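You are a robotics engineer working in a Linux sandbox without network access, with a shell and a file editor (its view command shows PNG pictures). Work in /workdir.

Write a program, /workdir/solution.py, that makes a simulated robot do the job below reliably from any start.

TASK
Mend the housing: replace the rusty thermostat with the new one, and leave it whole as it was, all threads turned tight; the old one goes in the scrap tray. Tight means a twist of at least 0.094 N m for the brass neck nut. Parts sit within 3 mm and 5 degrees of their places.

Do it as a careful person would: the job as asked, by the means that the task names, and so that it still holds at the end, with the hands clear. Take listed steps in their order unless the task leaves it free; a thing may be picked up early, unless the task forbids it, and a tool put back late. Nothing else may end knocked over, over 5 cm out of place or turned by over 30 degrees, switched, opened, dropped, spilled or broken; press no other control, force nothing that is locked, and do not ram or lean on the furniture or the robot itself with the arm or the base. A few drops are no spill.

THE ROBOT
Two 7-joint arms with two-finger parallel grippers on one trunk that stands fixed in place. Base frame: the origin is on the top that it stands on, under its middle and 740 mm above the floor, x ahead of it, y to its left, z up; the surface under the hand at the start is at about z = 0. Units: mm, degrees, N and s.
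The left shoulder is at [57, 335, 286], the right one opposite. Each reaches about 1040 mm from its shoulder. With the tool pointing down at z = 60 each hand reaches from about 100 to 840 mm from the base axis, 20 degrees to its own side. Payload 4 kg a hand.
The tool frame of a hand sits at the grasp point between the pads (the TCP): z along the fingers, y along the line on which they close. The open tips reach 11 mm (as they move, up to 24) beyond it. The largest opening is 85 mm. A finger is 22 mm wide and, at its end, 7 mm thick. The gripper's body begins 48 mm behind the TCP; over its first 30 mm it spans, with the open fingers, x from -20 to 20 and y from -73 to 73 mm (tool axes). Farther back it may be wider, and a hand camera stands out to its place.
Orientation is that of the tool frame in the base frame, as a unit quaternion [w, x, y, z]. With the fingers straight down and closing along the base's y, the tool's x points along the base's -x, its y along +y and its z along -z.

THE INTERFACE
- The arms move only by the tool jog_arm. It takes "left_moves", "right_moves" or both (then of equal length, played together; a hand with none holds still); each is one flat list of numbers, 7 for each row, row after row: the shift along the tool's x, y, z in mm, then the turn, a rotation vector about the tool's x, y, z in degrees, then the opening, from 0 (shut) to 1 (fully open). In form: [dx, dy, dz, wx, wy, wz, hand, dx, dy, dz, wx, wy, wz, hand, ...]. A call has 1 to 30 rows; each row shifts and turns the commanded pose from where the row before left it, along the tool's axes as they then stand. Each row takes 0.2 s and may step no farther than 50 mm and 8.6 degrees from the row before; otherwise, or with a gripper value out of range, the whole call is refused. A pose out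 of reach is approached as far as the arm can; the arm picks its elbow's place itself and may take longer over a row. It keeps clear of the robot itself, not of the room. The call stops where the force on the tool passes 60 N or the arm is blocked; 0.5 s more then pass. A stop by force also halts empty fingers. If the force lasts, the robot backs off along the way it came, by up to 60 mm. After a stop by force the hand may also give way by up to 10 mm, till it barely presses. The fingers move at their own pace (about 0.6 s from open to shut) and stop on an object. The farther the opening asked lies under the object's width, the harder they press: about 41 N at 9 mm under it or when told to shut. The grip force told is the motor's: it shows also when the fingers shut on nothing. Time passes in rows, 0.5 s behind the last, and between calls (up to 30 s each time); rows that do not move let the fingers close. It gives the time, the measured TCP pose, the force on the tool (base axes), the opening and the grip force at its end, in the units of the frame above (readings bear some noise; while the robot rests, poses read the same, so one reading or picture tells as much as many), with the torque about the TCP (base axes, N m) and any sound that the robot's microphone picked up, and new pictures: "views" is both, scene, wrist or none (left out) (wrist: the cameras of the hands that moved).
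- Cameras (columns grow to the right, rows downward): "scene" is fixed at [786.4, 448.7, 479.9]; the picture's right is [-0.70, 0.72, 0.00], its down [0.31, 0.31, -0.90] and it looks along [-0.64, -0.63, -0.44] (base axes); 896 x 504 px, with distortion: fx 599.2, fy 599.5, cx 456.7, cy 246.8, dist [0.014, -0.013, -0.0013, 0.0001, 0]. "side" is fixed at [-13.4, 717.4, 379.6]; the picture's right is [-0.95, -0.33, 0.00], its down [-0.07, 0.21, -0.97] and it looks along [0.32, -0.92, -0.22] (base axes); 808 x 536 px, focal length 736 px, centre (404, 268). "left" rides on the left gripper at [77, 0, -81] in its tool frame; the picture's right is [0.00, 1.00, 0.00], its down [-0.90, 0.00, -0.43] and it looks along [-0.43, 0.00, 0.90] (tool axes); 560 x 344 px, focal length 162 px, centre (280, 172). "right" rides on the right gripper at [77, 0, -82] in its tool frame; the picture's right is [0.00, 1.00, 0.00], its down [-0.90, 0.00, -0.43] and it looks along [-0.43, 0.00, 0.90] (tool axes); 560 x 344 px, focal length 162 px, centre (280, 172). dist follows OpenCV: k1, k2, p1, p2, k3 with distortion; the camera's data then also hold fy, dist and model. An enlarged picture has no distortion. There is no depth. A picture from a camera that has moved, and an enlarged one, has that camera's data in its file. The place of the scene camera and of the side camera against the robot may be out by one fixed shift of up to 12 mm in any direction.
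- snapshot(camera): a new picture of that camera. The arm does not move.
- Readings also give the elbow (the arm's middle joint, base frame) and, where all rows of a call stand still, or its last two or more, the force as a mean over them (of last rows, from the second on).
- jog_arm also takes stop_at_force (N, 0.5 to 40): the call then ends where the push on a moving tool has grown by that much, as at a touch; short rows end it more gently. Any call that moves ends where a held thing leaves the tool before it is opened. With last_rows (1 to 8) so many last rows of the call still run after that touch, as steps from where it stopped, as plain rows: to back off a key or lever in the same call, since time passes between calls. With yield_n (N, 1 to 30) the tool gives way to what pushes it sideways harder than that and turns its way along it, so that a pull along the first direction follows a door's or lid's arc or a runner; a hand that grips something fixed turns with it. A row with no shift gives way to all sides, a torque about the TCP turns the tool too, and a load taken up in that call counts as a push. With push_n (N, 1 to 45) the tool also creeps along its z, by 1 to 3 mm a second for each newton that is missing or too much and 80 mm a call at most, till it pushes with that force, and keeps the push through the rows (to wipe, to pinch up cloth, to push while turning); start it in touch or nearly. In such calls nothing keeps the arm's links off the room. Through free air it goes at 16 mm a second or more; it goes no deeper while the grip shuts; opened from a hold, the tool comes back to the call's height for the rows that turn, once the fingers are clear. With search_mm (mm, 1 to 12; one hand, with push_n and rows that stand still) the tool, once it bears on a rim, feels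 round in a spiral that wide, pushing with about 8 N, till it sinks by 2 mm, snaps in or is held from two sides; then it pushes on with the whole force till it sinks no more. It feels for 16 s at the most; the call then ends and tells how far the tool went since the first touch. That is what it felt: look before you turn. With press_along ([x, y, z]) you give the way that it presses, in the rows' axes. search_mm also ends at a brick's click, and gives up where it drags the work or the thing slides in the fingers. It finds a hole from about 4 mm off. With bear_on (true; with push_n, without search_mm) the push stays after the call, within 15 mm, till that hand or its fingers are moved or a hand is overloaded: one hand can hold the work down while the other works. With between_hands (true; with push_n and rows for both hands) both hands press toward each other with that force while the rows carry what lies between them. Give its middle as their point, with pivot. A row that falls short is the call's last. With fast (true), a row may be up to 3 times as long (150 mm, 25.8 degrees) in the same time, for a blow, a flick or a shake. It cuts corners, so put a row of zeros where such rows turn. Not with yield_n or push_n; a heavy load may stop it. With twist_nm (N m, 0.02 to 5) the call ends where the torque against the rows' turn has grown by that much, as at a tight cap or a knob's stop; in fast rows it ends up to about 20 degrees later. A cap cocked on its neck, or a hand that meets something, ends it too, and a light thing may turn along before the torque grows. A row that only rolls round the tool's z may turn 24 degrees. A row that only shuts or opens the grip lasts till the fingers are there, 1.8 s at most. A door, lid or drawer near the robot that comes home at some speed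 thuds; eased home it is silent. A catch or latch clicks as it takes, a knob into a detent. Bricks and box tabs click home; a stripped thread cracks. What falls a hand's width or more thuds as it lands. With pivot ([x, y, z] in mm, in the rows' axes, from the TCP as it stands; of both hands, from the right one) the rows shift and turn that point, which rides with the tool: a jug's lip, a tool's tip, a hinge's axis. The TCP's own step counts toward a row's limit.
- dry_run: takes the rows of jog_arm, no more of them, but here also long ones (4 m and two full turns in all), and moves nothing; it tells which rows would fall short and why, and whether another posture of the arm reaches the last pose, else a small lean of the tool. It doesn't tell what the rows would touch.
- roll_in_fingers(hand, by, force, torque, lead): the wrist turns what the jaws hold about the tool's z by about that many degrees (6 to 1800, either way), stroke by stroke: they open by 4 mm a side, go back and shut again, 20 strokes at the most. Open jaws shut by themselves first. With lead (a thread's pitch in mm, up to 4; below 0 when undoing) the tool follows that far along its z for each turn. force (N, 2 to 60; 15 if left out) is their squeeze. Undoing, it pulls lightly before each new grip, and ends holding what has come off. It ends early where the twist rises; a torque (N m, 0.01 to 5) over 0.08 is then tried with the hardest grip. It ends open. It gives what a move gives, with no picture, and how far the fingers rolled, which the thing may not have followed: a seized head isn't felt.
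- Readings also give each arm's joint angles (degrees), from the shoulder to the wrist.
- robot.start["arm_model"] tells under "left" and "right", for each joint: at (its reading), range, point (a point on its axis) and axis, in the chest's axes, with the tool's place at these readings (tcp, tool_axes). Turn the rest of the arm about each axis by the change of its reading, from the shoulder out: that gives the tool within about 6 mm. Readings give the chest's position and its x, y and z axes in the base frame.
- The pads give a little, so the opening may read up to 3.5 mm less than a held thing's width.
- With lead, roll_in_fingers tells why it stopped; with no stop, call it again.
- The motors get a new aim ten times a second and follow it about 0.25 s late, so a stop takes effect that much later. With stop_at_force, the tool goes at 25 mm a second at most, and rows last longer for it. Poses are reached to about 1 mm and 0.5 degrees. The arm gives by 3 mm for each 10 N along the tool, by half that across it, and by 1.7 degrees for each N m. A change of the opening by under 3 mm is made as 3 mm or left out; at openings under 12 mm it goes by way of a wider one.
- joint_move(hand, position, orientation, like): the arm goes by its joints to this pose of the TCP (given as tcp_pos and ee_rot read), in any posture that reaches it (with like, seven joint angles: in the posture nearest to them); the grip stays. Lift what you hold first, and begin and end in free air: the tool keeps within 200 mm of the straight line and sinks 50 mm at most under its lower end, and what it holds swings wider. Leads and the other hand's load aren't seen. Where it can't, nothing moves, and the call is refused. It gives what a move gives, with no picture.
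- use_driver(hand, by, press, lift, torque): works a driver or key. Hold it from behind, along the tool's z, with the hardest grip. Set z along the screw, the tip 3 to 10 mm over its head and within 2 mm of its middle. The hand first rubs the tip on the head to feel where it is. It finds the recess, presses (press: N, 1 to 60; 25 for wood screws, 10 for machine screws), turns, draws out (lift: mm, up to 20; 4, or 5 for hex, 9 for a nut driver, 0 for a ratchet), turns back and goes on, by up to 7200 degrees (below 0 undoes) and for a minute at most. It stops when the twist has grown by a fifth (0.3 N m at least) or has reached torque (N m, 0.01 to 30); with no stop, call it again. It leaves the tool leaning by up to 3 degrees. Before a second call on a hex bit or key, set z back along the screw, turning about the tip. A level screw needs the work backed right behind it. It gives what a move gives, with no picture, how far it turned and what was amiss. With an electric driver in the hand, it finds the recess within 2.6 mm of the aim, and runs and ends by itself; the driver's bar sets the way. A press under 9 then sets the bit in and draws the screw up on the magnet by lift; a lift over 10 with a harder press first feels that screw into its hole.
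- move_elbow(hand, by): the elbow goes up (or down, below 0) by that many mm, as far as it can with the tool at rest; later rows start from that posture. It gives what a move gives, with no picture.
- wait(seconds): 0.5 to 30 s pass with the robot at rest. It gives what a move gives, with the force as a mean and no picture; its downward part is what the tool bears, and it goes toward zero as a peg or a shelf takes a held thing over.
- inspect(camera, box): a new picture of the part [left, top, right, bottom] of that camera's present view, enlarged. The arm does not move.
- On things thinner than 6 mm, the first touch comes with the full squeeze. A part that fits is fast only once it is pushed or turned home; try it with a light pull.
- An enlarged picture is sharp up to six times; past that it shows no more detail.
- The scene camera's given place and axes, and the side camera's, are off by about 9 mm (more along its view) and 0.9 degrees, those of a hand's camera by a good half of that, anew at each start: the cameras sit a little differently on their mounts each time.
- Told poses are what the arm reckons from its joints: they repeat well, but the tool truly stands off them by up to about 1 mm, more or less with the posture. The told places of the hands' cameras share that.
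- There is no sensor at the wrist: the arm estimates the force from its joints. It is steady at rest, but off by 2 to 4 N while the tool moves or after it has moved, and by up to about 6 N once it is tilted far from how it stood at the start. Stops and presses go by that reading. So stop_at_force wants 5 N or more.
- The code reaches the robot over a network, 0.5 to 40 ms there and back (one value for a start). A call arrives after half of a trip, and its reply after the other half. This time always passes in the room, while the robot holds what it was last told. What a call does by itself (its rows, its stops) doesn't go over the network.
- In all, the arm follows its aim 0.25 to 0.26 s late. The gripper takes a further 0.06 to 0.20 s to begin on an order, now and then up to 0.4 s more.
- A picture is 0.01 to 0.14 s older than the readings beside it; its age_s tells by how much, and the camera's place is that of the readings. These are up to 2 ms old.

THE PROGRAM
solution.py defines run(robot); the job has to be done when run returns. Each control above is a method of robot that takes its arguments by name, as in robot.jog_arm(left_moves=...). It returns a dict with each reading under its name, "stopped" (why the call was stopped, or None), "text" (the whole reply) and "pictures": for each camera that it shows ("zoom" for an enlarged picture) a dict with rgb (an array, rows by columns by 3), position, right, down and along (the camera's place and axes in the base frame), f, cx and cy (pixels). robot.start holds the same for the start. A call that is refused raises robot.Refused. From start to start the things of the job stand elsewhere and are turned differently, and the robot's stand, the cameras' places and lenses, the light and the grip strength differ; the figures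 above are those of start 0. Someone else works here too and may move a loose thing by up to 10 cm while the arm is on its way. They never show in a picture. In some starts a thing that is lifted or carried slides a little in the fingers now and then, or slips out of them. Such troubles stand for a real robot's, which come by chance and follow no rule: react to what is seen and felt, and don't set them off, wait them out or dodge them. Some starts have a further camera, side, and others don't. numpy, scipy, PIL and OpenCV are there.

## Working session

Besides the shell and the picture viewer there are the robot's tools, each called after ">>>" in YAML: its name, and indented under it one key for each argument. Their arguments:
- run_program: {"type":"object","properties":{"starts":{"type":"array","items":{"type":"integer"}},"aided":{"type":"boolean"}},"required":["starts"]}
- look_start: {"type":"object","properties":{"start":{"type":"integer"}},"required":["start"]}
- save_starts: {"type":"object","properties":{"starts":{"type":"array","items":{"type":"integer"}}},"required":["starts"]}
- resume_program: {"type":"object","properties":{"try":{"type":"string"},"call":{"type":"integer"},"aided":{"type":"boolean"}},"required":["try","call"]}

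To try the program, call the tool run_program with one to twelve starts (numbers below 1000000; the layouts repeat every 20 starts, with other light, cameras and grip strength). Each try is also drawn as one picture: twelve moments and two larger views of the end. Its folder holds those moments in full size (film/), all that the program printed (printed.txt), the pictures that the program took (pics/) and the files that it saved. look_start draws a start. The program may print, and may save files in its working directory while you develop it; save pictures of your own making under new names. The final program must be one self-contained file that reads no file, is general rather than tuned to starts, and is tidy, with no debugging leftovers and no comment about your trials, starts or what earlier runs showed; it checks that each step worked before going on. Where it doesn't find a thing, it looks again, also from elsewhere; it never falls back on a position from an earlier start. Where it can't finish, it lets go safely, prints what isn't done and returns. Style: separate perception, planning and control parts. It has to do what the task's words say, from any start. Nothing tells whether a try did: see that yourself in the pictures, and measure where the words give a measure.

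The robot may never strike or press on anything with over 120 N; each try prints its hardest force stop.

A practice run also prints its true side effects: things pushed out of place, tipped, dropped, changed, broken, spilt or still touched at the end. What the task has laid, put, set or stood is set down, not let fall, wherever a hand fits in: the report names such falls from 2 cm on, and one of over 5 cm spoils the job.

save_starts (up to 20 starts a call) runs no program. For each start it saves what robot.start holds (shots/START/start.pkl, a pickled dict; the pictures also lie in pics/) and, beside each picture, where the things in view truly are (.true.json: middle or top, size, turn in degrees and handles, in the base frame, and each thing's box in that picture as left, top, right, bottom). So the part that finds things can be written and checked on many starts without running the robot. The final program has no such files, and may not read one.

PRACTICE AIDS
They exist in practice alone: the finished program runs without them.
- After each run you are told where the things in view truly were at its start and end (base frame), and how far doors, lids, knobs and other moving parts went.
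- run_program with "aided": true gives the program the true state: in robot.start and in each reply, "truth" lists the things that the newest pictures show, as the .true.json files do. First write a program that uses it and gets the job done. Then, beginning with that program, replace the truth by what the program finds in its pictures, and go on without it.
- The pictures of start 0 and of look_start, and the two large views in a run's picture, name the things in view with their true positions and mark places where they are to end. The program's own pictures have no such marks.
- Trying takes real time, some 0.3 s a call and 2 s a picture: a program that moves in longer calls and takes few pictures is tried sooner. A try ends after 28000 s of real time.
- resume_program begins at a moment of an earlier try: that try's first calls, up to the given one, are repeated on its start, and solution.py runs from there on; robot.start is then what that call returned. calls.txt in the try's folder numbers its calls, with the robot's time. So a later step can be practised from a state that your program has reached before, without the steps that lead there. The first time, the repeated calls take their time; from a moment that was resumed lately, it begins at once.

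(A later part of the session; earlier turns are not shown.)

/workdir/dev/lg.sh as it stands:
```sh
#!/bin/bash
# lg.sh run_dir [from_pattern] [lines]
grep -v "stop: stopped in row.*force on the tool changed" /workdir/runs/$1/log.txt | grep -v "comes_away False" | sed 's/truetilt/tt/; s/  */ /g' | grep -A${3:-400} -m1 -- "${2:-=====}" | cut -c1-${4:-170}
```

>>> run_program:
  starts: [101,103,107,108,113,114,118,119,100,111,115,112]
  aided: true

```text
start 101: the program ran to its end; ended at 895 s after 523 calls; force stops 0; side effects: none; picture: runs/021_start101/film.png
truly, at the start (base frame, mm): new thermostat middle [398.0, 166.0, 35.0], turned -132.0 degrees; outlet neck middle [218.0, 20.0, 107.0], turned -90.0 degrees; brass neck nut middle [217.0, 75.0, 81.0], turned -90.0 degrees; brass neck nut middle [217.0, -35.0, 81.0], turned -90.0 degrees; scrap tray top [340.0, -185.0, 16.0], turned -90.0 degrees; scrap tray middle [340.0, -185.0, 26.0], turned -90.0 degrees; thermostat leaflet middle [554.0, 10.0, 133.0], turned -90.0 degrees; water housing middle [217.0, 20.0, 49.0], turned -90.0 degrees; thermostat job board middle [290.0, 20.0, 20.0], turned -90.0 degrees
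truly, at the end (base frame, mm): new thermostat middle [217.0, 20.0, 59.0], turned -90.0 degrees; outlet neck middle [218.0, 20.0, 107.0], turned -90.0 degrees; brass neck nut middle [217.0, 75.0, 81.0], turned -54.0 degrees; brass neck nut middle [217.0, -35.0, 81.0], turned -165.0 degrees; rusty thermostat middle [339.0, -185.0, 39.0], turned -90.0 degrees; scrap tray top [340.0, -185.0, 16.0], turned -90.0 degrees; water housing middle [217.0, 20.0, 49.0], turned -90.0 degrees; thermostat leaflet middle [554.0, 10.0, 133.0], turned -90.0 degrees; thermostat job board middle [290.0, 20.0, 20.0], turned -90.0 degrees
[437s c200 v52] While trying to screw the first nut on: the nut does not follow the fingers
[656s c348 v58] While trying to screw the second nut on: the nut does not follow the fingers
[858s c488 v64] the first nut: 0.34 N m, -0.1 mm above its seat
[888s c518 v68] the second nut: 0.38 N m, -0.1 mm above its seat
[895s c523 v71] The housing is mended.
[895s c523 v71] end

start 103: the program ran to its end; ended at 790 s after 380 calls; force stops 0; side effects: none; picture: runs/021_start103/film.png
truly, at the start (base frame, mm): new thermostat middle [391.0, 167.0, 35.0], turned -152.0 degrees; outlet neck middle [218.0, 20.0, 107.0], turned -90.0 degrees; brass neck nut middle [217.0, 75.0, 81.0], turned -90.0 degrees; brass neck nut middle [217.0, -35.0, 81.0], turned -90.0 degrees; scrap tray top [340.0, -185.0, 16.0], turned -90.0 degrees; thermostat leaflet middle [550.0, 20.0, 133.0], turned -90.0 degrees; scrap tray middle [340.0, -185.0, 26.0], turned -90.0 degrees; thermostat job board middle [290.0, 20.0, 20.0], turned -90.0 degrees; water housing middle [217.0, 20.0, 49.0], turned -90.0 degrees
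truly, at the end (base frame, mm): new thermostat middle [217.0, 20.0, 59.0], turned -90.0 degrees; outlet neck middle [218.0, 20.0, 107.0], turned -90.0 degrees; brass neck nut middle [217.0, 75.0, 82.0], turned -46.0 degrees; brass neck nut middle [217.0, -35.0, 82.0], turned -156.0 degrees; rusty thermostat middle [340.0, -185.0, 39.0], turned -90.0 degrees; scrap tray top [340.0, -185.0, 16.0], turned -90.0 degrees; water housing middle [217.0, 20.0, 49.0], turned -90.0 degrees; thermostat leaflet middle [550.0, 20.0, 133.0], turned -90.0 degrees; thermostat job board middle [290.0, 20.0, 20.0], turned -90.0 degrees
[754s c345 v60] the first nut: 0.30 N m, 0.4 mm above its seat
[783s c375 v64] the second nut: 0.26 N m, 0.4 mm above its seat
[790s c380 v67] The housing is mended.
[790s c380 v67] end

start 107: the program ran to its end; ended at 789 s after 387 calls; force stops 0; side effects: none; picture: runs/021_start107/film.png
truly, at the start (base frame, mm): new thermostat middle [352.0, 138.0, 35.0], turned -127.0 degrees; outlet neck middle [218.0, 20.0, 107.0], turned -90.0 degrees; brass neck nut middle [217.0, 75.0, 81.0], turned -90.0 degrees; brass neck nut middle [217.0, -35.0, 81.0], turned -90.0 degrees; scrap tray top [340.0, -185.0, 16.0], turned -90.0 degrees; thermostat leaflet middle [550.0, 20.0, 133.0], turned -90.0 degrees; scrap tray middle [340.0, -185.0, 26.0], turned -90.0 degrees; thermostat job board middle [290.0, 20.0, 20.0], turned -90.0 degrees; water housing middle [217.0, 20.0, 49.0], turned -90.0 degrees
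truly, at the end (base frame, mm): new thermostat middle [217.0, 21.0, 59.0], turned -90.0 degrees; outlet neck middle [218.0, 21.0, 107.0], turned -90.0 degrees; brass neck nut middle [217.0, 75.0, 82.0], turned -48.0 degrees; brass neck nut middle [217.0, -35.0, 81.0], turned -157.0 degrees; rusty thermostat middle [339.0, -186.0, 39.0], turned -90.0 degrees; scrap tray top [340.0, -185.0, 16.0], turned -90.0 degrees; water housing middle [217.0, 20.0, 49.0], turned -90.0 degrees; thermostat leaflet middle [550.0, 20.0, 133.0], turned -90.0 degrees; thermostat job board middle [290.0, 20.0, 20.0], turned -90.0 degrees
[753s c352 v60] the first nut: 0.18 N m, 0.4 mm above its seat
[782s c382 v64] the second nut: 0.23 N m, 0.6 mm above its seat
[789s c387 v67] The housing is mended.
[789s c387 v67] end

start 108: the program ran to its end; ended at 777 s after 371 calls; force stops 0; side effects: none; picture: runs/021_start108/film.png
truly, at the start (base frame, mm): new thermostat middle [379.0, 122.0, 35.0], turned -115.0 degrees; outlet neck middle [218.0, 20.0, 107.0], turned -90.0 degrees; brass neck nut middle [217.0, 75.0, 81.0], turned -90.0 degrees; brass neck nut middle [217.0, -35.0, 81.0], turned -90.0 degrees; scrap tray top [340.0, -185.0, 16.0], turned -90.0 degrees; scrap tray middle [340.0, -185.0, 26.0], turned -90.0 degrees; thermostat leaflet middle [553.0, -34.0, 133.0], turned -90.0 degrees; water housing middle [217.0, 20.0, 49.0], turned -90.0 degrees; thermostat job board middle [290.0, 20.0, 20.0], turned -90.0 degrees
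truly, at the end (base frame, mm): new thermostat middle [216.0, 20.0, 59.0], turned -90.0 degrees; outlet neck middle [218.0, 20.0, 107.0], turned -89.0 degrees; brass neck nut middle [217.0, 75.0, 82.0], turned -49.0 degrees; brass neck nut middle [217.0, -35.0, 81.0], turned -159.0 degrees; rusty thermostat middle [340.0, -185.0, 39.0], turned -90.0 degrees; scrap tray top [340.0, -185.0, 16.0], turned -90.0 degrees; water housing middle [217.0, 20.0, 49.0], turned -90.0 degrees; thermostat job board middle [290.0, 20.0, 20.0], turned -90.0 degrees; thermostat leaflet middle [553.0, -34.0, 133.0], turned -90.0 degrees
[741s c336 v60] the first nut: 0.32 N m, -1.1 mm above its seat
[770s c366 v64] the second nut: 0.27 N m, -0.0 mm above its seat
[777s c371 v67] The housing is mended.
[777s c371 v67] end

start 113: the program ran to its end; ended at 770 s after 372 calls; force stops 0; side effects: none; picture: runs/021_start113/film.png
truly, at the start (base frame, mm): new thermostat middle [346.0, 51.0, 35.0], turned 98.0 degrees; outlet neck middle [218.0, 20.0, 107.0], turned -90.0 degrees; brass neck nut middle [217.0, 75.0, 81.0], turned -90.0 degrees; brass neck nut middle [217.0, -35.0, 81.0], turned -90.0 degrees; scrap tray top [340.0, -185.0, 16.0], turned -90.0 degrees; scrap tray middle [340.0, -185.0, 26.0], turned -90.0 degrees; thermostat leaflet middle [555.0, 18.0, 133.0], turned -89.0 degrees; water housing middle [217.0, 20.0, 49.0], turned -90.0 degrees; thermostat job board middle [290.0, 20.0, 20.0], turned -90.0 degrees
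truly, at the end (base frame, mm): new thermostat middle [217.0, 20.0, 59.0], turned 90.0 degrees; outlet neck middle [218.0, 20.0, 107.0], turned -90.0 degrees; brass neck nut middle [217.0, 75.0, 82.0], turned 12.0 degrees; brass neck nut middle [217.0, -35.0, 81.0], turned -38.0 degrees; rusty thermostat middle [340.0, -186.0, 39.0], turned -90.0 degrees; scrap tray top [340.0, -185.0, 16.0], turned -90.0 degrees; water housing middle [217.0, 20.0, 49.0], turned -90.0 degrees; thermostat leaflet middle [555.0, 18.0, 133.0], turned -89.0 degrees; thermostat job board middle [290.0, 20.0, 20.0], turned -90.0 degrees
[736s c338 v60] the first nut: 0.27 N m, -0.2 mm above its seat
[764s c367 v64] the second nut: 0.31 N m, -0.2 mm above its seat
[770s c372 v67] The housing is mended.
[770s c372 v67] end

start 114: the program ran to its end; ended at 772 s after 370 calls; force stops 0; side effects: none; picture: runs/021_start114/film.png
truly, at the start (base frame, mm): new thermostat middle [433.0, 94.0, 35.0], turned 154.0 degrees; outlet neck middle [430.0, -32.0, 107.0], turned 0.0 degrees; brass neck nut middle [375.0, -33.0, 81.0], turned 0.0 degrees; brass neck nut middle [485.0, -33.0, 81.0], turned 0.0 degrees; scrap tray top [635.0, 90.0, 16.0], turned 0.0 degrees; thermostat leaflet middle [430.0, 300.0, 133.0], turned 0.0 degrees; water housing middle [430.0, -33.0, 49.0], turned 0.0 degrees; thermostat job board middle [430.0, 40.0, 20.0], turned 0.0 degrees
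truly, at the end (base frame, mm): new thermostat middle [430.0, -34.0, 59.0], turned 180.0 degrees; outlet neck middle [429.0, -33.0, 107.0], turned 0.0 degrees; brass neck nut middle [375.0, -33.0, 81.0], turned 98.0 degrees; brass neck nut middle [485.0, -33.0, 81.0], turned 46.0 degrees; rusty thermostat middle [635.0, 89.0, 39.0], turned 0.0 degrees; scrap tray top [635.0, 90.0, 16.0], turned 0.0 degrees; water housing middle [430.0, -33.0, 49.0], turned 0.0 degrees; thermostat leaflet middle [430.0, 300.0, 133.0], turned 0.0 degrees; thermostat job board middle [430.0, 40.0, 20.0], turned 0.0 degrees
[736s c334 v60] the first nut: 0.40 N m, -0.2 mm above its seat
[764s c364 v64] the second nut: 0.31 N m, 0.0 mm above its seat
[772s c370 v67] The housing is mended.
[772s c370 v67] end

start 118: the program ran to its end; ended at 822 s after 420 calls; force stops 0; side effects: none; picture: runs/021_start118/film.png
truly, at the start (base frame, mm): new thermostat middle [380.0, 72.0, 35.0], turned -109.0 degrees; outlet neck middle [218.0, 20.0, 107.0], turned -90.0 degrees; brass neck nut middle [217.0, 75.0, 81.0], turned -90.0 degrees; brass neck nut middle [217.0, -35.0, 81.0], turned -90.0 degrees; scrap tray top [340.0, -185.0, 16.0], turned -90.0 degrees; thermostat leaflet middle [550.0, 109.0, 133.0], turned -90.0 degrees; thermostat job board middle [290.0, 20.0, 20.0], turned -90.0 degrees; scrap tray middle [340.0, -185.0, 26.0], turned -90.0 degrees; water housing middle [217.0, 20.0, 49.0], turned -90.0 degrees
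truly, at the end (base frame, mm): new thermostat middle [217.0, 20.0, 59.0], turned -90.0 degrees; outlet neck middle [217.0, 20.0, 107.0], turned -90.0 degrees; brass neck nut middle [217.0, 75.0, 81.0], turned 3.0 degrees; brass neck nut middle [217.0, -35.0, 81.0], turned -48.0 degrees; rusty thermostat middle [340.0, -186.0, 39.0], turned -90.0 degrees; scrap tray top [340.0, -185.0, 16.0], turned -90.0 degrees; water housing middle [217.0, 20.0, 49.0], turned -90.0 degrees; thermostat job board middle [290.0, 20.0, 20.0], turned -90.0 degrees; thermostat leaflet middle [550.0, 109.0, 133.0], turned -90.0 degrees
[604s c276 v56] While trying to screw the second nut on: the nut does not follow the fingers
[786s c385 v62] the first nut: 0.35 N m, 0.5 mm above its seat
[815s c415 v66] the second nut: 0.32 N m, 0.7 mm above its seat
[822s c420 v69] The housing is mended.
[822s c420 v69] end

start 119: the program ran to its end; ended at 877 s after 508 calls; force stops 0; side effects: none; picture: runs/021_start119/film.png
truly, at the start (base frame, mm): new thermostat middle [415.0, 89.0, 35.0], turned 131.0 degrees; outlet neck middle [430.0, -32.0, 107.0], turned 0.0 degrees; brass neck nut middle [375.0, -33.0, 81.0], turned 0.0 degrees; brass neck nut middle [485.0, -33.0, 81.0], turned 0.0 degrees; scrap tray top [635.0, 90.0, 16.0], turned 0.0 degrees; thermostat leaflet middle [411.0, 303.0, 133.0], turned 0.0 degrees; thermostat job board middle [430.0, 40.0, 20.0], turned 0.0 degrees; water housing middle [430.0, -33.0, 49.0], turned 0.0 degrees; scrap tray middle [635.0, 90.0, 26.0], turned 0.0 degrees
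truly, at the end (base frame, mm): new thermostat middle [430.0, -33.0, 59.0], turned -180.0 degrees; outlet neck middle [430.0, -32.0, 107.0], turned 0.0 degrees; brass neck nut middle [375.0, -33.0, 82.0], turned 43.0 degrees; brass neck nut middle [485.0, -33.0, 82.0], turned 53.0 degrees; rusty thermostat middle [636.0, 90.0, 39.0], turned 0.0 degrees; scrap tray top [635.0, 90.0, 16.0], turned 0.0 degrees; water housing middle [430.0, -33.0, 49.0], turned 0.0 degrees; thermostat leaflet middle [411.0, 303.0, 133.0], turned 0.0 degrees; thermostat job board middle [430.0, 40.0, 20.0], turned 0.0 degrees
[443s c209 v52] While trying to screw the first nut on: the nut does not follow the fingers
[649s c343 v58] While trying to screw the second nut on: the nut does not follow the fingers
[838s c471 v64] the first nut: 0.22 N m, 0.0 mm above its seat
[869s c502 v68] the second nut: 0.22 N m, 0.5 mm above its seat
[877s c508 v71] The housing is mended.
[877s c508 v71] end

start 100: the program ran to its end; ended at 847 s after 444 calls; force stops 0; side effects: none; picture: runs/021_start100/film.png
truly, at the start (base frame, mm): new thermostat middle [397.0, 87.0, 35.0], turned -8.0 degrees; outlet neck middle [218.0, 20.0, 107.0], turned -90.0 degrees; brass neck nut middle [217.0, 75.0, 81.0], turned -90.0 degrees; brass neck nut middle [217.0, -35.0, 81.0], turned -90.0 degrees; scrap tray top [340.0, -185.0, 16.0], turned -90.0 degrees; scrap tray middle [340.0, -185.0, 26.0], turned -90.0 degrees; thermostat leaflet middle [550.0, 20.0, 133.0], turned -90.0 degrees; thermostat job board middle [290.0, 20.0, 20.0], turned -90.0 degrees; water housing middle [217.0, 20.0, 49.0], turned -90.0 degrees
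truly, at the end (base frame, mm): new thermostat middle [218.0, 20.0, 59.0], turned -90.0 degrees; outlet neck middle [219.0, 20.0, 107.0], turned -90.0 degrees; brass neck nut middle [218.0, 75.0, 81.0], turned 9.0 degrees; brass neck nut middle [217.0, -35.0, 81.0], turned -42.0 degrees; rusty thermostat middle [340.0, -186.0, 39.0], turned -90.0 degrees; scrap tray top [340.0, -185.0, 16.0], turned -90.0 degrees; water housing middle [218.0, 20.0, 49.0], turned -90.0 degrees; thermostat leaflet middle [550.0, 20.0, 133.0], turned -90.0 degrees; thermostat job board middle [290.0, 20.0, 20.0], turned -90.0 degrees
[613s c280 v56] While trying to screw the second nut on: the nut does not follow the fingers
[810s c409 v62] the first nut: 0.45 N m, 0.4 mm above its seat
[840s c439 v66] the second nut: 0.35 N m, 1.0 mm above its seat
[847s c444 v69] The housing is mended.
[847s c444 v69] end

start 111: the program ran to its end; ended at 775 s after 372 calls; force stops 0; side effects: none; picture: runs/021_start111/film.png
truly, at the start (base frame, mm): new thermostat middle [397.0, 285.0, 35.0], turned -162.0 degrees; outlet neck middle [218.0, 20.0, 107.0], turned -90.0 degrees; brass neck nut middle [217.0, 75.0, 81.0], turned -90.0 degrees; brass neck nut middle [217.0, -35.0, 81.0], turned -90.0 degrees; scrap tray top [340.0, -185.0, 16.0], turned -90.0 degrees; scrap tray middle [340.0, -185.0, 26.0], turned -90.0 degrees; thermostat leaflet middle [550.0, 20.0, 133.0], turned -90.0 degrees; thermostat job board middle [290.0, 20.0, 20.0], turned -90.0 degrees; water housing middle [217.0, 20.0, 49.0], turned -90.0 degrees
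truly, at the end (base frame, mm): new thermostat middle [217.0, 19.0, 59.0], turned 90.0 degrees; outlet neck middle [218.0, 20.0, 107.0], turned -90.0 degrees; brass neck nut middle [217.0, 75.0, 81.0], turned -51.0 degrees; brass neck nut middle [217.0, -35.0, 81.0], turned -41.0 degrees; rusty thermostat middle [340.0, -186.0, 39.0], turned -90.0 degrees; scrap tray top [340.0, -185.0, 16.0], turned -90.0 degrees; water housing middle [217.0, 20.0, 49.0], turned -90.0 degrees; thermostat leaflet middle [550.0, 20.0, 133.0], turned -90.0 degrees; thermostat job board middle [290.0, 20.0, 20.0], turned -90.0 degrees
[740s c337 v60] the first nut: 0.27 N m, 0.2 mm above its seat
[768s c367 v64] the second nut: 0.39 N m, 0.4 mm above its seat
[775s c372 v67] The housing is mended.
[775s c372 v67] end

start 115: the program ran to its end; ended at 569 s after 281 calls; force stops 0; side effects: none; picture: runs/021_start115/film.png
truly, at the start (base frame, mm): new thermostat middle [436.0, 287.0, 35.0], turned 103.0 degrees; outlet neck middle [218.0, 20.0, 107.0], turned -90.0 degrees; brass neck nut middle [217.0, 75.0, 81.0], turned -90.0 degrees; brass neck nut middle [217.0, -35.0, 81.0], turned -90.0 degrees; scrap tray top [340.0, -185.0, 16.0], turned -90.0 degrees; scrap tray middle [340.0, -185.0, 26.0], turned -90.0 degrees; thermostat leaflet middle [550.0, 20.0, 133.0], turned -90.0 degrees; thermostat job board middle [290.0, 20.0, 20.0], turned -90.0 degrees; water housing middle [217.0, 20.0, 49.0], turned -90.0 degrees
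truly, at the end (base frame, mm): new thermostat middle [217.0, 20.0, 59.0], turned -90.0 degrees; outlet neck middle [218.0, 20.0, 107.0], turned -90.0 degrees; brass neck nut middle [336.0, 64.0, 19.0], turned -61.0 degrees; brass neck nut middle [217.0, -35.0, 89.0], turned -168.0 degrees; rusty thermostat middle [340.0, -186.0, 39.0], turned -90.0 degrees; scrap tray top [340.0, -185.0, 16.0], turned -90.0 degrees; water housing middle [217.0, 20.0, 49.0], turned -90.0 degrees; thermostat job board middle [290.0, 20.0, 20.0], turned -90.0 degrees; scrap tray middle [340.0, -185.0, 26.0], turned -90.0 degrees; thermostat leaflet middle [550.0, 20.0, 133.0], turned -90.0 degrees
[384s c161 v41] While trying to fit the new thermostat: the new thermostat has left the fingers
[415s c179 v47] While trying to fit the new thermostat: stopped in row 13 (left hand): the held thing left the tool
[553s c263 v76] While trying to screw the first nut on: the left hand did not get where it was sent
[556s c265 v76] While trying to screw the first nut on: the left hand did not get where it was sent
[559s c268 v76] While trying to screw the first nut on: the left hand did not get where it was sent
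[560s c269 v76] While trying to screw the first nut on: the left hand did not get where it was sent
[561s c270 v76] While trying to screw the first nut on: the left hand did not get where it was sent
[562s c271 v76] While trying to screw the first nut on: the left hand did not get where it was sent
[562s c272 v76] While trying to screw the first nut on: the left hand did not get where it was sent
[563s c273 v76] While trying to screw the first nut on: the left hand did not get where it was sent
[564s c274 v76] While trying to get the hand clear: the left hand did not get where it was sent
[565s c275 v76] While trying to get the hand clear: the left hand did not get where it was sent
[565s c276 v76] While trying to get the hand clear: the left hand did not get where it was sent
[566s c277 v76] While trying to get the hand clear: the left hand did not get where it was sent
[567s c278 v76] While trying to get the hand clear: the left hand did not get where it was sent
[568s c279 v76] While trying to get the hand clear: the left hand did not get where it was sent
[568s c280 v76] While trying to get the hand clear: the left hand did not get where it was sent
[569s c281 v76] While trying to get the hand clear: the left hand did not get where it was sent
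[569s c281 v76] Not done: screw the first nut on; screw the second nut on; tighten the first nut; tighten the second nut; see that the rusty thermostat is in the scrap tray
[569s c281 v76] end

start 112: the program ran to its end; ended at 784 s after 378 calls; force stops 0; side effects: none; picture: runs/021_start112/film.png
truly, at the start (base frame, mm): new thermostat middle [415.0, 298.0, 35.0], turned 102.0 degrees; outlet neck middle [218.0, 20.0, 107.0], turned -90.0 degrees; brass neck nut middle [217.0, 75.0, 81.0], turned -90.0 degrees; brass neck nut middle [217.0, -35.0, 81.0], turned -90.0 degrees; scrap tray top [340.0, -185.0, 16.0], turned -90.0 degrees; thermostat leaflet middle [550.0, 20.0, 133.0], turned -90.0 degrees; scrap tray middle [340.0, -185.0, 26.0], turned -90.0 degrees; thermostat job board middle [290.0, 20.0, 20.0], turned -90.0 degrees; water housing middle [217.0, 20.0, 49.0], turned -90.0 degrees
truly, at the end (base frame, mm): new thermostat middle [217.0, 21.0, 59.0], turned 90.0 degrees; outlet neck middle [218.0, 20.0, 107.0], turned -90.0 degrees; brass neck nut middle [217.0, 76.0, 81.0], turned -53.0 degrees; brass neck nut middle [216.0, -34.0, 81.0], turned -163.0 degrees; rusty thermostat middle [342.0, -185.0, 39.0], turned -90.0 degrees; scrap tray top [340.0, -185.0, 16.0], turned -90.0 degrees; water housing middle [216.0, 21.0, 49.0], turned -90.0 degrees; thermostat leaflet middle [550.0, 20.0, 133.0], turned -90.0 degrees; thermostat job board middle [290.0, 20.0, 20.0], turned -90.0 degrees
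[748s c343 v60] the first nut: 0.32 N m, -0.2 mm above its seat
[777s c373 v64] the second nut: 0.29 N m, 0.3 mm above its seat
[784s c378 v67] The housing is mended.
[784s c378 v67] end
```

```bash
cd /workdir; dev/lg.sh 021_start115 'fit the new thermostat' 140 210
```

```text
[371s c150] ===== fit the new thermostat
[371s c150] choose_grip left drawback 0 [440.8 289.2 63.6] yaw 13 lean 1 width 12.2
[376s c151] go l [441.8 289.1 92.7] yaw 12.6 lean 1 off [ 0.7 0.3 -0.6] gap 25.4 j [ 8 28 1 116 0 36 161]
[376s c152] v37 see new thermostat NONE q0.45 [438.2 288.6 29.2] yaw -75.6 tilt 4.0 d[-2.9 -1.1 1. ] err [ 2.2 1.6 -5.8] 1.4 tt 0
[376s c153] leads [[460, 288, 0], [362, 217, 12]]
[376s c154] v39 see new thermostat NONE q0.00 [215.2 19.3 59.4] yaw 179.0 tilt 0.0 d[-0.9 -0.9 0. ] err [-220.8 -267.7 24.4] 76.0 tt 0
[376s c155] v40 see new thermostat ok q0.60 [436.6 287.6 32.3] yaw 103.3 tilt 1.5 d[-23. -0.7 9.3] err [ 0.6 0.6 -2.7] 0.3 tt 0
[376s c155] choose_grip left drawback 0 [436. 286.9 67.8] yaw 13 lean 2 width 12.2
[379s c156] go l [436.1 285.5 97. ] yaw 13.1 lean 1 off [ 0.4 -0.5 -0.5] gap 25.4 j [ 8 27 1 117 1 35 158]
[379s c157] v41 see new thermostat ok q0.83 [436.1 286.6 34.7] yaw 102.9 tilt 0.2 d[-0.5 -1. 2.4] err [ 0.1 -0.4 -0.3] -0.1 tt 0
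[382s c159] creep short 0.0 l [436.1 286.6 69.9] yaw 13.0 lean 0 off [-0.2 -0. -0.3] gap 25.4 j [ 4 31 -3 118 3 32 158]
[383s c160] jaws 0 gap 12.1 force 20.0
[384s c161] stop: stopped in row 6 (left hand): the held thing left the tool; the commanded pose is now the measured one
[384s c161] creep short 0.1 l [437.2 286.7 100.1] yaw 12.6 lean 0 off [0.9 0.1 0. ] gap 0.0 j [ 4 27 -4 116 3 37 158]
!! While trying to fit the new thermostat: the new thermostat has left the fingers
[388s c163] creep short 0.0 l [437.3 286.6 160.2] yaw 12.5 lean 0 off [ 1. -0. 0.1] gap 12.1 j [ 2 21 -5 112 2 48 158]
[388s c164] leads [[457, 288, 0]]
[388s c165] v43 see new thermostat NONE q0.00 [215.2 19.3 59.4] yaw 179.0 tilt 0.0 d[-0.9 -0.9 0. ] err [-221.8 -267.7 24.4] 77.0 tt 0
[388s c166] v44 see new thermostat ok q0.93 [437.4 286.6 34.8] yaw -78.0 tilt 0.1 d[-19.8 -1.3 11.8] err [ 0.4 -0.4 -0.2] -0.0 tt 0
[388s c166] choose_grip left drawback 44 [434. 285.9 51.2] yaw 12 lean 15 width 53
[399s c169] joints [31.6, 24.0, 33.6, 114.0, -17.6, 47.1, -83.3] [437.2, 286.8, 143.8]
[399s c169] go l [437.2 286.8 143.8] yaw -84.9 lean 0 off [-0. -0.1 -0.1] gap 85.0 j [ 32 24 34 114 -18 47 -83]
[402s c171] go l [437.4 286.3 144.5] yaw -139.7 lean 0 off [ 0. -0.2 0.2] gap 85.0 j [ 21 22 19 114 -10 45 -36]
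[402s c172] v45 see new thermostat ok q0.85 [437.1 286.3 35.2] yaw -78.0 tilt 0.1 d[-0.3 -0.3 0.3] err [ 0.1 -0.7 0.2] 0.0 tt 0
[402s c172] choose_grip left drawback 44 [433.7 285.6 51.6] yaw -168 lean 15 width 53
[405s c173] go l [421.5 282.9 95.7] yaw -167.9 lean 15 off [-0.3 -0.1 -0.3] gap 67.1 j [ 24 22 15 133 2 12 -25]
[408s c175] creep short 0.0 l [434. 286. 51.7] yaw -167.9 lean 15 off [0.3 0.4 0.2] gap 67.1 j [ 19 30 11 134 1 3 -24]
[410s c176] jaws 0 gap 53.8 force 19.8
[412s c177] creep short 0.0 l [433.9 285.9 82.1] yaw -167.9 lean 15 off [0.2 0.2 0.6] gap 53.8 j [ 21 24 12 132 2 10 -24]
[412s c178] v47 held new thermostat ok q0.87 [437.2 286.4 65.2] yaw -77.8 tilt 0.3 d[-0.1 -0.1 -0.5] err [-0.8 -0.6 0.2] 0.2 tt 0
[412s c178] held step [ 0.1 -0.1 -0.5 0.2 0.2 0. ] [-1.2 0.1 17.1]
[415s c179] NOTE ['heard: thud']
[415s c179] stop: stopped in row 13 (left hand): the held thing left the tool; the commanded pose is now the measured one
!! While trying to fit the new thermostat: stopped in row 13 (left hand): the held thing left the tool
[419s c181] creep short 0.0 l [376.2 139.5 201. ] yaw 179.6 lean 15 off [-0.3 0.1 0.5] gap 12.1 j [ 47 8 10 122 11 39 -45]
[419s c182] leads [[355, 133, 12], [219, -250, 12], [405, -251, 12], [296, 308, 12]]
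[419s c183] v49 see new thermostat NONE q0.00 [215.2 19.3 59.4] yaw 179.0 tilt 0.0 d[-0.9 -0.9 0. ] err [-143.8 -113.7 24.4] 71.0 tt 62
[419s c184] v50 see new thermostat NONE q0.23 [361.4 133.5 34.8] yaw -3.1 tilt 1.0 d[ 6.3 0.2 -0.2] err [ 2.4 0.5 -0.2] 68.9 tt 62
[419s c185] v51 see new thermostat NONE q0.13 [ 210.4 -228.7 33.8] yaw 103.4 tilt 1.8 d[-8.5 21.2 -1.2] err [-148.6 -361.7 -1.2] -4.6 tt 62
[419s c186] v52 see new thermostat NONE q0.20 [ 410.2 -229.7 34.8] yaw 92.6 tilt 2.3 d[ 5.3 21.2 -0.2] err [ 51.2 -362.7 -0.2] -15.4 tt 62
[419s c187] v53 see new thermostat NONE q0.15 [291.3 296.4 35.2] yaw 76.3 tilt 1.0 d[ -4.8 -11.2 0.2] err [-67.7 163.4 0.2] -31.7 tt 62
[426s c188] go l [355.2 133.9 103.9] yaw -96.0 lean 0 off [ 0.1 0.4 -0.3] gap 85.0 j [ 47 24 18 121 -12 36 -105]
[431s c190] go l [354.8 133.8 103.7] yaw 174.0 lean 0 off [-0.2 0.3 -0.4] gap 85.0 j [ 38 24 6 120 -4 36 -24]
[431s c191] v54 fallen new thermostat ok q0.63 [358.5 133. 34.9] yaw 98.0 tilt 61.7 d[ 3.5 -0.4 22.9] err [-0.5 -0. -0.1] -10.0 tt 62
[431s c191] choose_grip left drawback 42 [355.6 131.9 49.9] yaw 21 lean 0 width 53
[442s c193] joints [44.6, 24.5, 15.0, 120.1, -10.1, 36.6, -106.1] [359.7, 133.2, 105.5]
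[442s c193] go l [359.7 133.2 105.5] yaw -96.6 lean 0 off [ 0.3 -0.3 -0.1] gap 85.0 j [ 45 24 15 120 -10 37 -106]
[446s c195] go l [359.8 132.7 105.5] yaw 173.2 lean 0 off [ 0.2 -0.4 -0. ] gap 85.0 j [ 27 25 -8 120 6 36 -32]
[446s c196] v56 see new thermostat ok q0.64 [358.5 132.9 35. ] yaw 97.9 tilt 61.6 d[-0. -0.1 0.1] err [-0.5 -0.1 -0. ] -10.1 tt 62
[446s c196] choose_grip left drawback 42 [355.6 131.8 49.9] yaw 21 lean 0 width 53
[453s c198] joints [14.5, 27.7, -25.6, 119.7, 19.6, 36.5, 105.9] [355.8, 131.7, 98.7]
[453s c198] go l [355.8 131.7 98.7] yaw 20.7 lean 0 off [ 0.3 -0.2 0.3] gap 67.1 j [ 14 28 -26 120 20 36 106]
[456s c200] creep short 0.0 l [355.3 131.5 49.6] yaw 20.6 lean 0 off [-0.3 -0.3 -0.3] gap 67.1 j [ 18 34 -21 122 25 28 101]
[458s c201] jaws 0 gap 53.4 force 19.3
[460s c202] creep short 0.0 l [355.5 131.4 80.4] yaw 20.7 lean 0 off [-0.1 -0.4 0.5] gap 53.4 j [ 16 30 -24 121 22 33 104]
[460s c203] v58 held new thermostat ok q0.84 [358.9 132.7 65.4] yaw 97.3 tilt 62.4 d[ 0.4 0.2 -0.1] err [-0.1 -0.3 0.4] -10.7 tt 63
[460s c203] held step [ 0. -0.2 -0.4 -0.8 -0.1 -0.2] [-3.6 0. 15. ]
[476s c206] joints [86.2, 54.8, -15.1, 119.2, -61.4, -66.9, 13.7] [219.5, -213.1, 71.7]
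[476s c206] go l [ 219.5 -213.1 71.7] yaw 140.9 lean 60 off [ 0.2 -0.1 0.6] gap 53.4 j [ 86 55 -15 119 -61 -67 14]
[476s c207] v59 held new thermostat ok q0.84 [ 228.2 -220.3 60.9] yaw -135.5 tilt 2.4 d[ 0. -0.1 -0.2] err [ 0.2 0.7 -0.1] -0.5 tt 3
[476s c207] held step [ 0. 0.1 -0.2 0. -0. -0.1] [-3.7 0.1 15.2]
[480s c209] creep short 13.2 l [ 219.6 -213.4 45.5] yaw 141.3 lean 60 off [ 0.2 -0.6 -0. ] gap 53.4 j [ 88 59 -14 118 -60 -68 11]
[480s c209] lower high -0.8
[481s c210] jaws 67 gap 67.5 force 0.1
[482s c212] v60 see new thermostat ok q0.91 [ 227.6 -219.8 34.1] yaw -135.2 tilt 0.3 d[-0.8 0.7 -0.6] err [-0.4 0.2 -0.9] -0.2 tt 0
[482s c212] choose_grip left drawback 0 [ 227.5 -220. 69.6] yaw 135 lean 0 width 12.2
[488s c214] joints [65.2, 48.0, -15.4, 74.5, -166.3, -59.1, 142.3] [227.2, -220.4, 99.5]
[488s c214] go l [ 227.2 -220.4 99.5] yaw 135.0 lean 0 off [ 0. -0.2 -0.2] gap 26.5 j [ 65 48 -15 74 -166 -59 142]
[488s c215] v61 see new thermostat ok q0.84 [ 227.2 -220.1 34.6] yaw -135.4 tilt 0.0 d[-0.4 -0.3 0.5] err [-0.8 -0.1 -0.4] -0.4 tt 0
[491s c217] creep short 0.0 l [ 227.4 -220.1 69.9] yaw 134.5 lean 0 off [ 0.2 0. -0.2] gap 26.5 j [ 59 52 -27 76 -154 -58 134]
[492s c218] jaws 0 gap 12.1 force 19.5
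[494s c219] creep short 0.0 l [ 227.1 -220.8 100.9] yaw 134.5 lean 0 off [-0.1 -0.7 0.8] gap 12.1 j [ 58 50 -29 74 -155 -61 135]
[494s c220] v62 held new thermostat ok q0.85 [ 226.4 -220.5 65.6] yaw -135.7 tilt 0.3 d[-0.7 0.5 0.2] err [-0.6 0.5 -0.4] 0.3 tt 1
[494s c220] held step [ 0.2 -0.8 0.2 -0. -0. -0.2] [-0.8 0.1 35.3]
[499s c222] joints [52.5, 20.3, -13.1, 119.1, -173.5, -41.2, 110.6] [216.8, 20.4, 135.5]
[499s c222] go l [216.8 20.4 135.5] yaw 179.7 lean 0 off [-0.1 0.1 -0.2] gap 12.1 j [ 52 20 -13 119 -174 -41 111]
[499s c223] v63 see water housing ok q0.95 [216.4 20.1 -0.2] yaw -90.4 tilt 0.0 d[ 0.3 -0.1 -0.2] err [-0.6 0.1 -0.7] -0.4 tt 0
[499s c224] v64 held new thermostat ok q0.79 [215.9 20.2 100.4] yaw -90.6 tilt 0.5 d[ 0.1 -0. 0.2] err [-1.1 0.2 -0.6] -0.6 tt 1
[499s c224] held step [ 0. 0.1 0.2 -0.2 -0.1 -0.2] [-0.7 0.1 35.1]
[504s c226] creep short 13.9 l [217.2 20.5 94.4] yaw 179.8 lean 0 off [0.2 0.3 0. ] gap 12.1 j [ 44 27 -25 122 -159 -35 96]
[504s c226] lower high -0.1
[505s c227] jaws 26 gap 25.4 force 0.1
[506s c229] v65 see new thermostat ok q0.75 [216.8 20.2 59.7] yaw -90.7 tilt 0.2 d[ 0.1 -0.1 0.5] err [-0.2 0.2 0.7] -0.7 tt 0
[506s c230] v66 see water housing ok q0.92 [216.5 20.3 0.3] yaw -90.3 tilt 0.0 d[0.1 0.1 0.3] err [-0.5 0.2 -0.2] -0.3 tt 0
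[506s c230] ===== fit the outlet neck
[506s c230] choose_grip left drawback 0 [364.5 -26.1 54.5] yaw 179 lean 0 width 48.3
[511s c232] joints [34.4, 35.1, -23.4, 95.9, -163.4, -52.9, 116.6] [363.9, -27.0, 132.2]
[511s c232] go l [363.9 -27. 132.2] yaw 179.2 lean 0 off [-0.5 -0.5 0.2] gap 67.5 j [ 34 35 -23 96 -163 -53 117]
[511s c233] v67 see outlet neck ok q0.71 [363.7 -26.1 21.4] yaw -90.5 tilt 0.2 d[-0.7 -0.1 -0.2] err [-0.9 -0.2 -1.1] -0.5 tt 0
[517s c235] creep short 0.0 l [364. -26.2 54.2] yaw 179.3 lean 0 off [ 0.4 -0. -0.1] gap 67.5 j [ 33 43 -26 100 -154 -42 108]
[518s c236] jaws 0 gap 48.4 force 19.5
[520s c237] creep short 0.0 l [363.7 -26.3 84.6] yaw 179.3 lean 0 off [ 0.1 -0.1 0.3] gap 48.4 j [ 33 40 -27 99 -156 -46 110]
[520s c238] v68 held outlet neck ok q0.66 [363.5 -26.2 52. ] yaw -90.6 tilt 0.1 d[-0.4 0. 0.3] err [-1.1 -0.3 -0.5] -0.6 tt 0
[520s c238] held step [-0. -0.4 0.4 -0.3 -0. 0. ] [-0.4 0. 32.6]
[525s c240] joints [49.0, 20.4, -18.4, 118.6, -169.9, -42.4, 106.5] [216.9, 20.4, 140.0]
[525s c240] go l [216.9 20.4 140. ] yaw 179.7 lean 1 off [ 0. 0. -0.1] gap 48.4 j [ 49 20 -18 119 -170 -42 106]
[525s c241] v69 see water housing ok q0.96 [216.5 20.1 0.1] yaw -90.4 tilt 0.0 d[-0.1 -0.2 0.1] err [-0.5 0.1 -0.4] -0.4 tt 0
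[525s c242] v70 held outlet neck ok q0.76 [216.8 20.5 107.6] yaw -90.3 tilt 0.1 d[ 0.1 -0. 0.2] err [-0.8 0.5 0.1] -0.3 tt 0
[525s c242] held step [ 0. 0.1 0.2 -0.1 -0.1 -0. ] [-0.4 0. 32.4]
[529s c244] creep short 13.5 l [216.8 20. 107. ] yaw 179.7 lean 1 off [ 0.1 -0.1 0. ] gap 48.4 j [ 42 26 -29 121 -159 -38 95]
[529s c244] lower high -0.5
[530s c245] jaws 67 gap 67.1 force 0.0
[532s c247] v71 see outlet neck ok q0.79 [216.8 19.9 75.1] yaw -90.4 tilt 0.2 d[ 0.1 -0.2 0.6] err [-0.8 -0.1 -0.4] -0.4 tt 0
[532s c248] v72 see water housing ok q0.77 [216.5 19.7 0.3] yaw -90.4 tilt 0.0 d[ 0.1 -0.4 0.3] err [-0.5 -0.3 -0.2] -0.4 tt 0
[532s c248] ===== screw the first nut on
[532s c248] choose_grip left drawback 0 [ 213.9 -130.8 38. ] yaw 150 lean 0 width 12.8
[536s c250] joints [60.0, 40.3, -17.9, 95.6, -164.3, -46.5, 125.4] [214.0, -131.2, 84.0]
[536s c250] go l [ 214. -131.2 84. ] yaw 149.7 lean 0 off [-0. -0.1 -0.1] gap 23.8 j [ 60 40 -18 96 -164 -46 125]
[536s c251] v73 see brass neck nut ok q0.96 [ 213.9 -130.6 18.7] yaw -0.4 tilt 0.1 d[0.1 0.1 0.2] err [-0.1 0.4 -0.3] -0.4 tt 0
[540s c253] creep short 0.0 l [ 214.3 -130.6 38.6] yaw 149.7 lean 0 off [0.3 0.1 0.4] gap 23.8 j [ 56 46 -24 97 -154 -42 117]
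[541s c254] jaws 0 gap 13.3 force 19.7
[543s c255] creep short 0.0 l [ 214. -130.2 68. ] yaw 149.3 lean 0 off [ 0.1 0.4 -0.2] gap 13.3 j [ 54 44 -27 96 -154 -46 118]
[543s c256] v74 held brass neck nut ok q0.87 [ 214. -130.3 48.4] yaw -0.7 tilt 0.1 d[ 0. -0.1 -0.1] err [ 0. -0.3 0.4] -0.7 tt 0
[543s c256] held step [ 0. -0.1 -0.1 0. 0. -0. ] [ 0.1 0.1 19.6]
[547s c258] joints [22.6, 51.4, -75.3, 109.7, -124.6, -66.7, 175.2] [216.5, -35.7, 123.7]
[547s c258] go l [216.5 -35.7 123.7] yaw 65.1 lean 0 off [ 0.2 -0.3 0.3] gap 13.3 j [ 23 51 -75 110 -125 -67 175]
[547s c259] v75 see water housing ok q0.92 [216.9 20.1 0. ] yaw -90.4 tilt 0.0 d[0.4 0.4 0. ] err [-0.1 0.1 -0.5] -0.4 tt 0
[547s c260] v76 held brass neck nut ok q0.96 [216.4 -35.7 104.1] yaw -84.9 tilt 0.1 d[ 0. -0. -0.] err [-0.6 -0.7 1.1] 0.1 tt 0
[547s c260] held step [ 0. 0. -0. 0.1 0. -0. ] [ 0.1 0.1 19.6]
[550s c262] creep short 14.7 l [216.8 -35.4 109.4] yaw 65.1 lean 0 off [ 0.2 -0.7 0. ] gap 12.9 j [ 22 56 -78 111 -120 -69 171]
[550s c262] lower high 0.7
[553s c263] NOTE ['left hand out of reach, approached as far as the arm can: row 5 (row 5: joint 6, 7 at its end (1 is at the shoulder); short by 1.0 mm and 8.0 degrees)']
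!! While trying to screw the first nut on: the left hand did not get where it was sent
[555s c264] stop: stopped in row 6 (left hand): the held thing left the tool; the commanded pose is now the measured one
[555s c264] creep short 2.8 l [216.4 -34.6 131. ] yaw 43.0 lean 0 off [-0.7 0.3 0. ] gap 0.0 j [ 30 90 -119 110 -101 -118 176]
[556s c265] NOTE ['left hand out of reach, approached as far as the arm can: row 2 (row 2: joint 6, 7 at its end (1 is at the shoulder); short by 10.0 mm and 0.0 degrees)']
!! While trying to screw the first nut on: the left hand did not get where it was sent
[559s c267] NOTE ['left hand out of reach, approached as far as the arm can: row 7 (row 7: joint 6, 7 at its end (1 is at the shoulder); short by 6.0 mm and 0.0 degrees)']
[559s c267] creep short 0.0 l [211.8 -32.6 206.1] yaw 43.5 lean 0 off [ -2.3 1.1 -33.3] gap 12.1 j [ 30 80 -122 104 -109 -118 176]
[559s c268] NOTE ['left hand out of reach, approached as far as the arm can: row 1 (row 1: joint 6, 7 at its end (1 is at the shoulder); short by 10.0 mm and 0.0 degrees)']
!! While trying to screw the first nut on: the left hand did not get where it was sent
[560s c269] NOTE ['left hand out of reach, approached as far as the arm can: row 1 (row 1: joint 6, 7 at its end (1 is at the shoulder); short by 18.0 mm and 0.0 degrees)']
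!! While trying to screw the first nut on: the left hand did not get where it was sent
[561s c270] NOTE ['left hand out of reach, approached as far as the arm can: row 1 (row 1: joint 6, 7 at its end (1 is at the shoulder); short by 17.0 mm and 0.0 degrees)']
!! While trying to screw the first nut on: the left hand did not get where it was sent
[562s c271] NOTE ['left hand out of reach, approached as far as the arm can: row 1 (row 1: joint 6, 7 at its end (1 is at the shoulder); short by 20.0 mm and 0.0 degrees)']
!! While trying to screw the first nut on: the left hand did not get where it was sent
[562s c272] NOTE ['left hand out of reach, approached as far as the arm can: row 1 (row 1: joint 6, 7 at its end (1 is at the shoulder); short by 19.0 mm and 0.0 degrees)']
!! While trying to screw the first nut on: the left hand did not get where it was sent
[563s c273] NOTE ['left hand out of reach, approached as far as the arm can: row 1 (row 1: joint 6, 7 at its end (1 is at the shoulder); short by 18.0 mm and 0.0 degrees)']
!! While trying to screw the first nut on: the left hand did not get where it was sent
```

```bash
cd /workdir && dev/lg.sh 021_start119 'screw the first nut on' 50 200
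```

```text
[416s c192] ===== screw the first nut on
[416s c192] choose_grip left drawback 0 [581.3 -34.5 37.9] yaw 120 lean 0 width 12.8
[419s c193] go l [581.6 -34. 83.7] yaw 120.3 lean 0 off [ 0.1 0.4 -0.2] gap 24.4 j [38 56 9 57 -8 67 30]
[419s c194] v49 see brass neck nut ok q0.94 [581. -34.3 18.5] yaw 90.4 tilt 0.3 d[-0.2 0.1 0.1] err [ 0. 0.7 -0.5] 0.4 tt 0
[422s c196] creep short 0.0 l [580.7 -34.4 37.6] yaw 120.3 lean 0 off [-0.3 0. -0.4] gap 24.4 j [39 59 9 60 -8 61 30]
[424s c197] jaws 0 gap 12.8 force 25.7
[425s c198] creep short 0.0 l [580.8 -34.6 68.5] yaw 120.3 lean 0 off [-0.2 -0.1 0.5] gap 12.8 j [39 57 9 59 -8 65 29]
[425s c199] v50 held brass neck nut ok q0.87 [581. -34.8 49. ] yaw 90.3 tilt 0.4 d[ 0.2 -0.3 -0.1] err [ 0. 0.2 -0. ] 0.3 tt 0
[425s c199] held step [-0.3 -0.2 -0.1 -0. 0. 0. ] [ 0.4 -0. 19.5]
[428s c200] go l [484.2 -31.6 122.8] yaw 155.5 lean 0 off [-0.2 0.5 -0.3] gap 12.8 j [ 50 44 18 78 -14 60 -5]
[428s c201] v51 see water housing ok q0.94 [429.8 -32.4 -0.1] yaw 0.1 tilt 0.0 d[-0.1 0.2 -0.1] err [-0.2 0.6 -0.6] 0.1 tt 0
[428s c202] v52 held brass neck nut ok q0.96 [484.6 -31.8 103.3] yaw 125.6 tilt 0.0 d[ 0. -0. 0.] err [-0.4 0.2 -0.7] 0.6 tt 1
[428s c202] held step [-0. 0. 0. 0.1 -0. 0. ] [ 0.4 0. 19.5]
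[431s c204] creep short 14.1 l [484.5 -32.1 108.5] yaw 155.4 lean 0 off [ 0.1 -0.1 0. ] gap 12.8 j [ 50 45 17 79 -14 58 -5]
[431s c204] lower high 0.1
!! While trying to screw the first nut on: the nut does not follow the fingers
[447s c211] creep short 0.0 l [485. -32.5 168.1] yaw 125.1 lean 0 off [ 0.2 -0.3 0.4] gap 26.4 j [ 35 41 -10 74 7 66 10]
[449s c212] go l [484.4 -32.2 135.8] yaw 155.6 lean 0 off [-0.2 0.1 -0.4] gap 23.5 j [ 39 42 -2 76 2 62 -17]
[449s c213] v53 see water housing ok q0.91 [430. -32.7 -0. ] yaw 0.0 tilt 0.0 d[ 0.2 -0.3 -0. ] err [-0. 0.3 -0.5] 0.0 tt 0
[449s c214] v54 stud brass neck nut ok q0.82 [485. -32.5 88. ] yaw 20.9 tilt 0.0 d[-0. 0.1 6.5] err [-0. 0.5 -0. ] 0.9 tt 0
[452s c216] creep short 0.0 l [485.2 -32.4 107.4] yaw 170.9 lean 0 off [ 0.2 0.1 -0.1] gap 23.5 j [ 41 44 2 78 -1 58 -30]
[453s c217] jaws 0 gap 13.3 force 25.8
[523s c228] strokes (-1, 23) l [485.1 -32.6 102.5] yaw 125.7 lean 0 off [ 0.1 -0.1 0. ] gap 13.3 j [ 24 49 -31 78 27 61 -6]
[617s c323] turn_home l [484.8 -32.1 100.3] yaw 149.9 lean 0 off [-0.2 0.4 -0.4] gap 13.3 j [ 27 48 -25 78 21 59 -26] at -6 z 100.71
[618s c324] jaws 24 gap 24.4 force 0.0
[620s c325] ===== screw the second nut on
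[620s c325] choose_grip left drawback 0 [280.4 -34.3 38.6] yaw 150 lean 0 width 12.8
[624s c327] joints [46.6, 34.6, -17.3, 107.5, 15.0, 40.4, -42.5] [280.1, -33.8, 84.2]
[624s c327] go l [280.1 -33.8 84.2] yaw 149.9 lean 0 off [-0.4 0.3 0.2] gap 24.4 j [ 47 35 -17 108 15 40 -42]
[624s c328] v55 see brass neck nut ok q0.95 [280.5 -34.4 18.9] yaw 120.0 tilt 0.2 d[ 0.1 -0.1 -0.2] err [ 0.5 0.6 -0.1] -0.0 tt 0
[627s c330] creep short 0.0 l [280.6 -34.4 37.8] yaw 149.9 lean 0 off [ 0.1 0.1 -0.6] gap 24.4 j [ 48 40 -15 109 17 34 -44]
[628s c331] jaws 0 gap 12.8 force 26.2
[630s c332] creep short 0.0 l [280.6 -34.8 68.2] yaw 149.9 lean 0 off [ 0.1 -0.4 -0.2] gap 12.8 j [ 48 36 -16 108 16 38 -44]
[630s c333] v56 held brass neck nut ok q0.83 [280.6 -34.6 48.8] yaw 119.9 tilt 0.4 d[-0.1 0.1 0.1] err [ 0.6 0.4 -0.2] -0.1 tt 0
[630s c333] held step [ 0.1 0.1 0.1 0.2 -0.1 -0. ] [-0.1 0. 19.4]
[633s c334] go l [375.6 -32.6 122.9] yaw -155.3 lean 0 off [0.3 0.1 0. ] gap 12.8 j [ 47 35 -2 95 2 51 -75]
[633s c335] v57 see water housing ok q0.94 [430.4 -32.5 0.2] yaw 0.0 tilt 0.0 d[0.4 0.2 0.2] err [ 0.4 0.5 -0.3] 0.0 tt 0
[633s c336] v58 held brass neck nut ok q0.88 [375.6 -32.6 103.6] yaw 174.7 tilt 0.1 d[0. 0. 0.1] err [ 0.6 0.4 -0.4] -0.3 tt 0
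[633s c336] held step [-0. -0. 0.1 0.1 -0. 0. ] [-0.1 0. 19.3]
[636s c338] creep short 13.7 l [375.2 -32.8 108.2] yaw -155.4 lean 0 off [-0.2 -0.2 0. ] gap 12.8 j [ 48 36 -2 96 2 48 -75]
[636s c338] lower high -0.3
!! While trying to screw the second nut on: the nut does not follow the fingers
[653s c345] creep short 0.0 l [374.9 -32.3 167.2] yaw 174.7 lean 0 off [-0.5 0.3 -0.5] gap 26.7 j [ 30 35 -30 91 20 60 -60]
[656s c347] joints [40.4, 34.2, -13.1, 93.7, 9.3, 53.1, -81.6] [375.8, -33.3, 137.3]
[656s c347] go l [375.8 -33.3 137.3] yaw -155.3 lean 0 off [ 0.3 -0.4 0.4] gap 24.1 j [ 40 34 -13 94 9 53 -82]
[656s c348] v59 see water housing ok q0.90 [430.5 -32.5 0.1] yaw 0.1 tilt 0.0 d[0. 0. 0.1] err [ 0.5 0.5 -0.4] 0.1 tt 0
[656s c349] v60 stud brass neck nut ok q0.96 [375.4 -32.6 88.4] yaw 2.5 tilt 0.1 d[-0. -0. 6.7] err [0.4 0.4 0.4] -0.5 tt 0
[658s c351] creep short 0.0 l [375.6 -32.7 107.9] yaw -147.6 lean 0 off [ 0.2 -0.1 0. ] gap 24.1 j [ 42 36 -10 96 8 49 -88]
[659s c352] jaws 0 gap 12.8 force 26.1
[733s c364] strokes (-1, 25) l [375.6 -32.5 103. ] yaw 174.6 lean 0 off [0.2 0.1 0.4] gap 12.8 j [ 26 42 -37 95 30 53 -69]
[806s c437] turn_home l [375.5 -32.5 101.1] yaw -161.1 lean 0 off [ 0.1 0.1 -0.1] gap 13.3 j [ 30 40 -30 96 25 51 -89] at -6 z 101.14
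```

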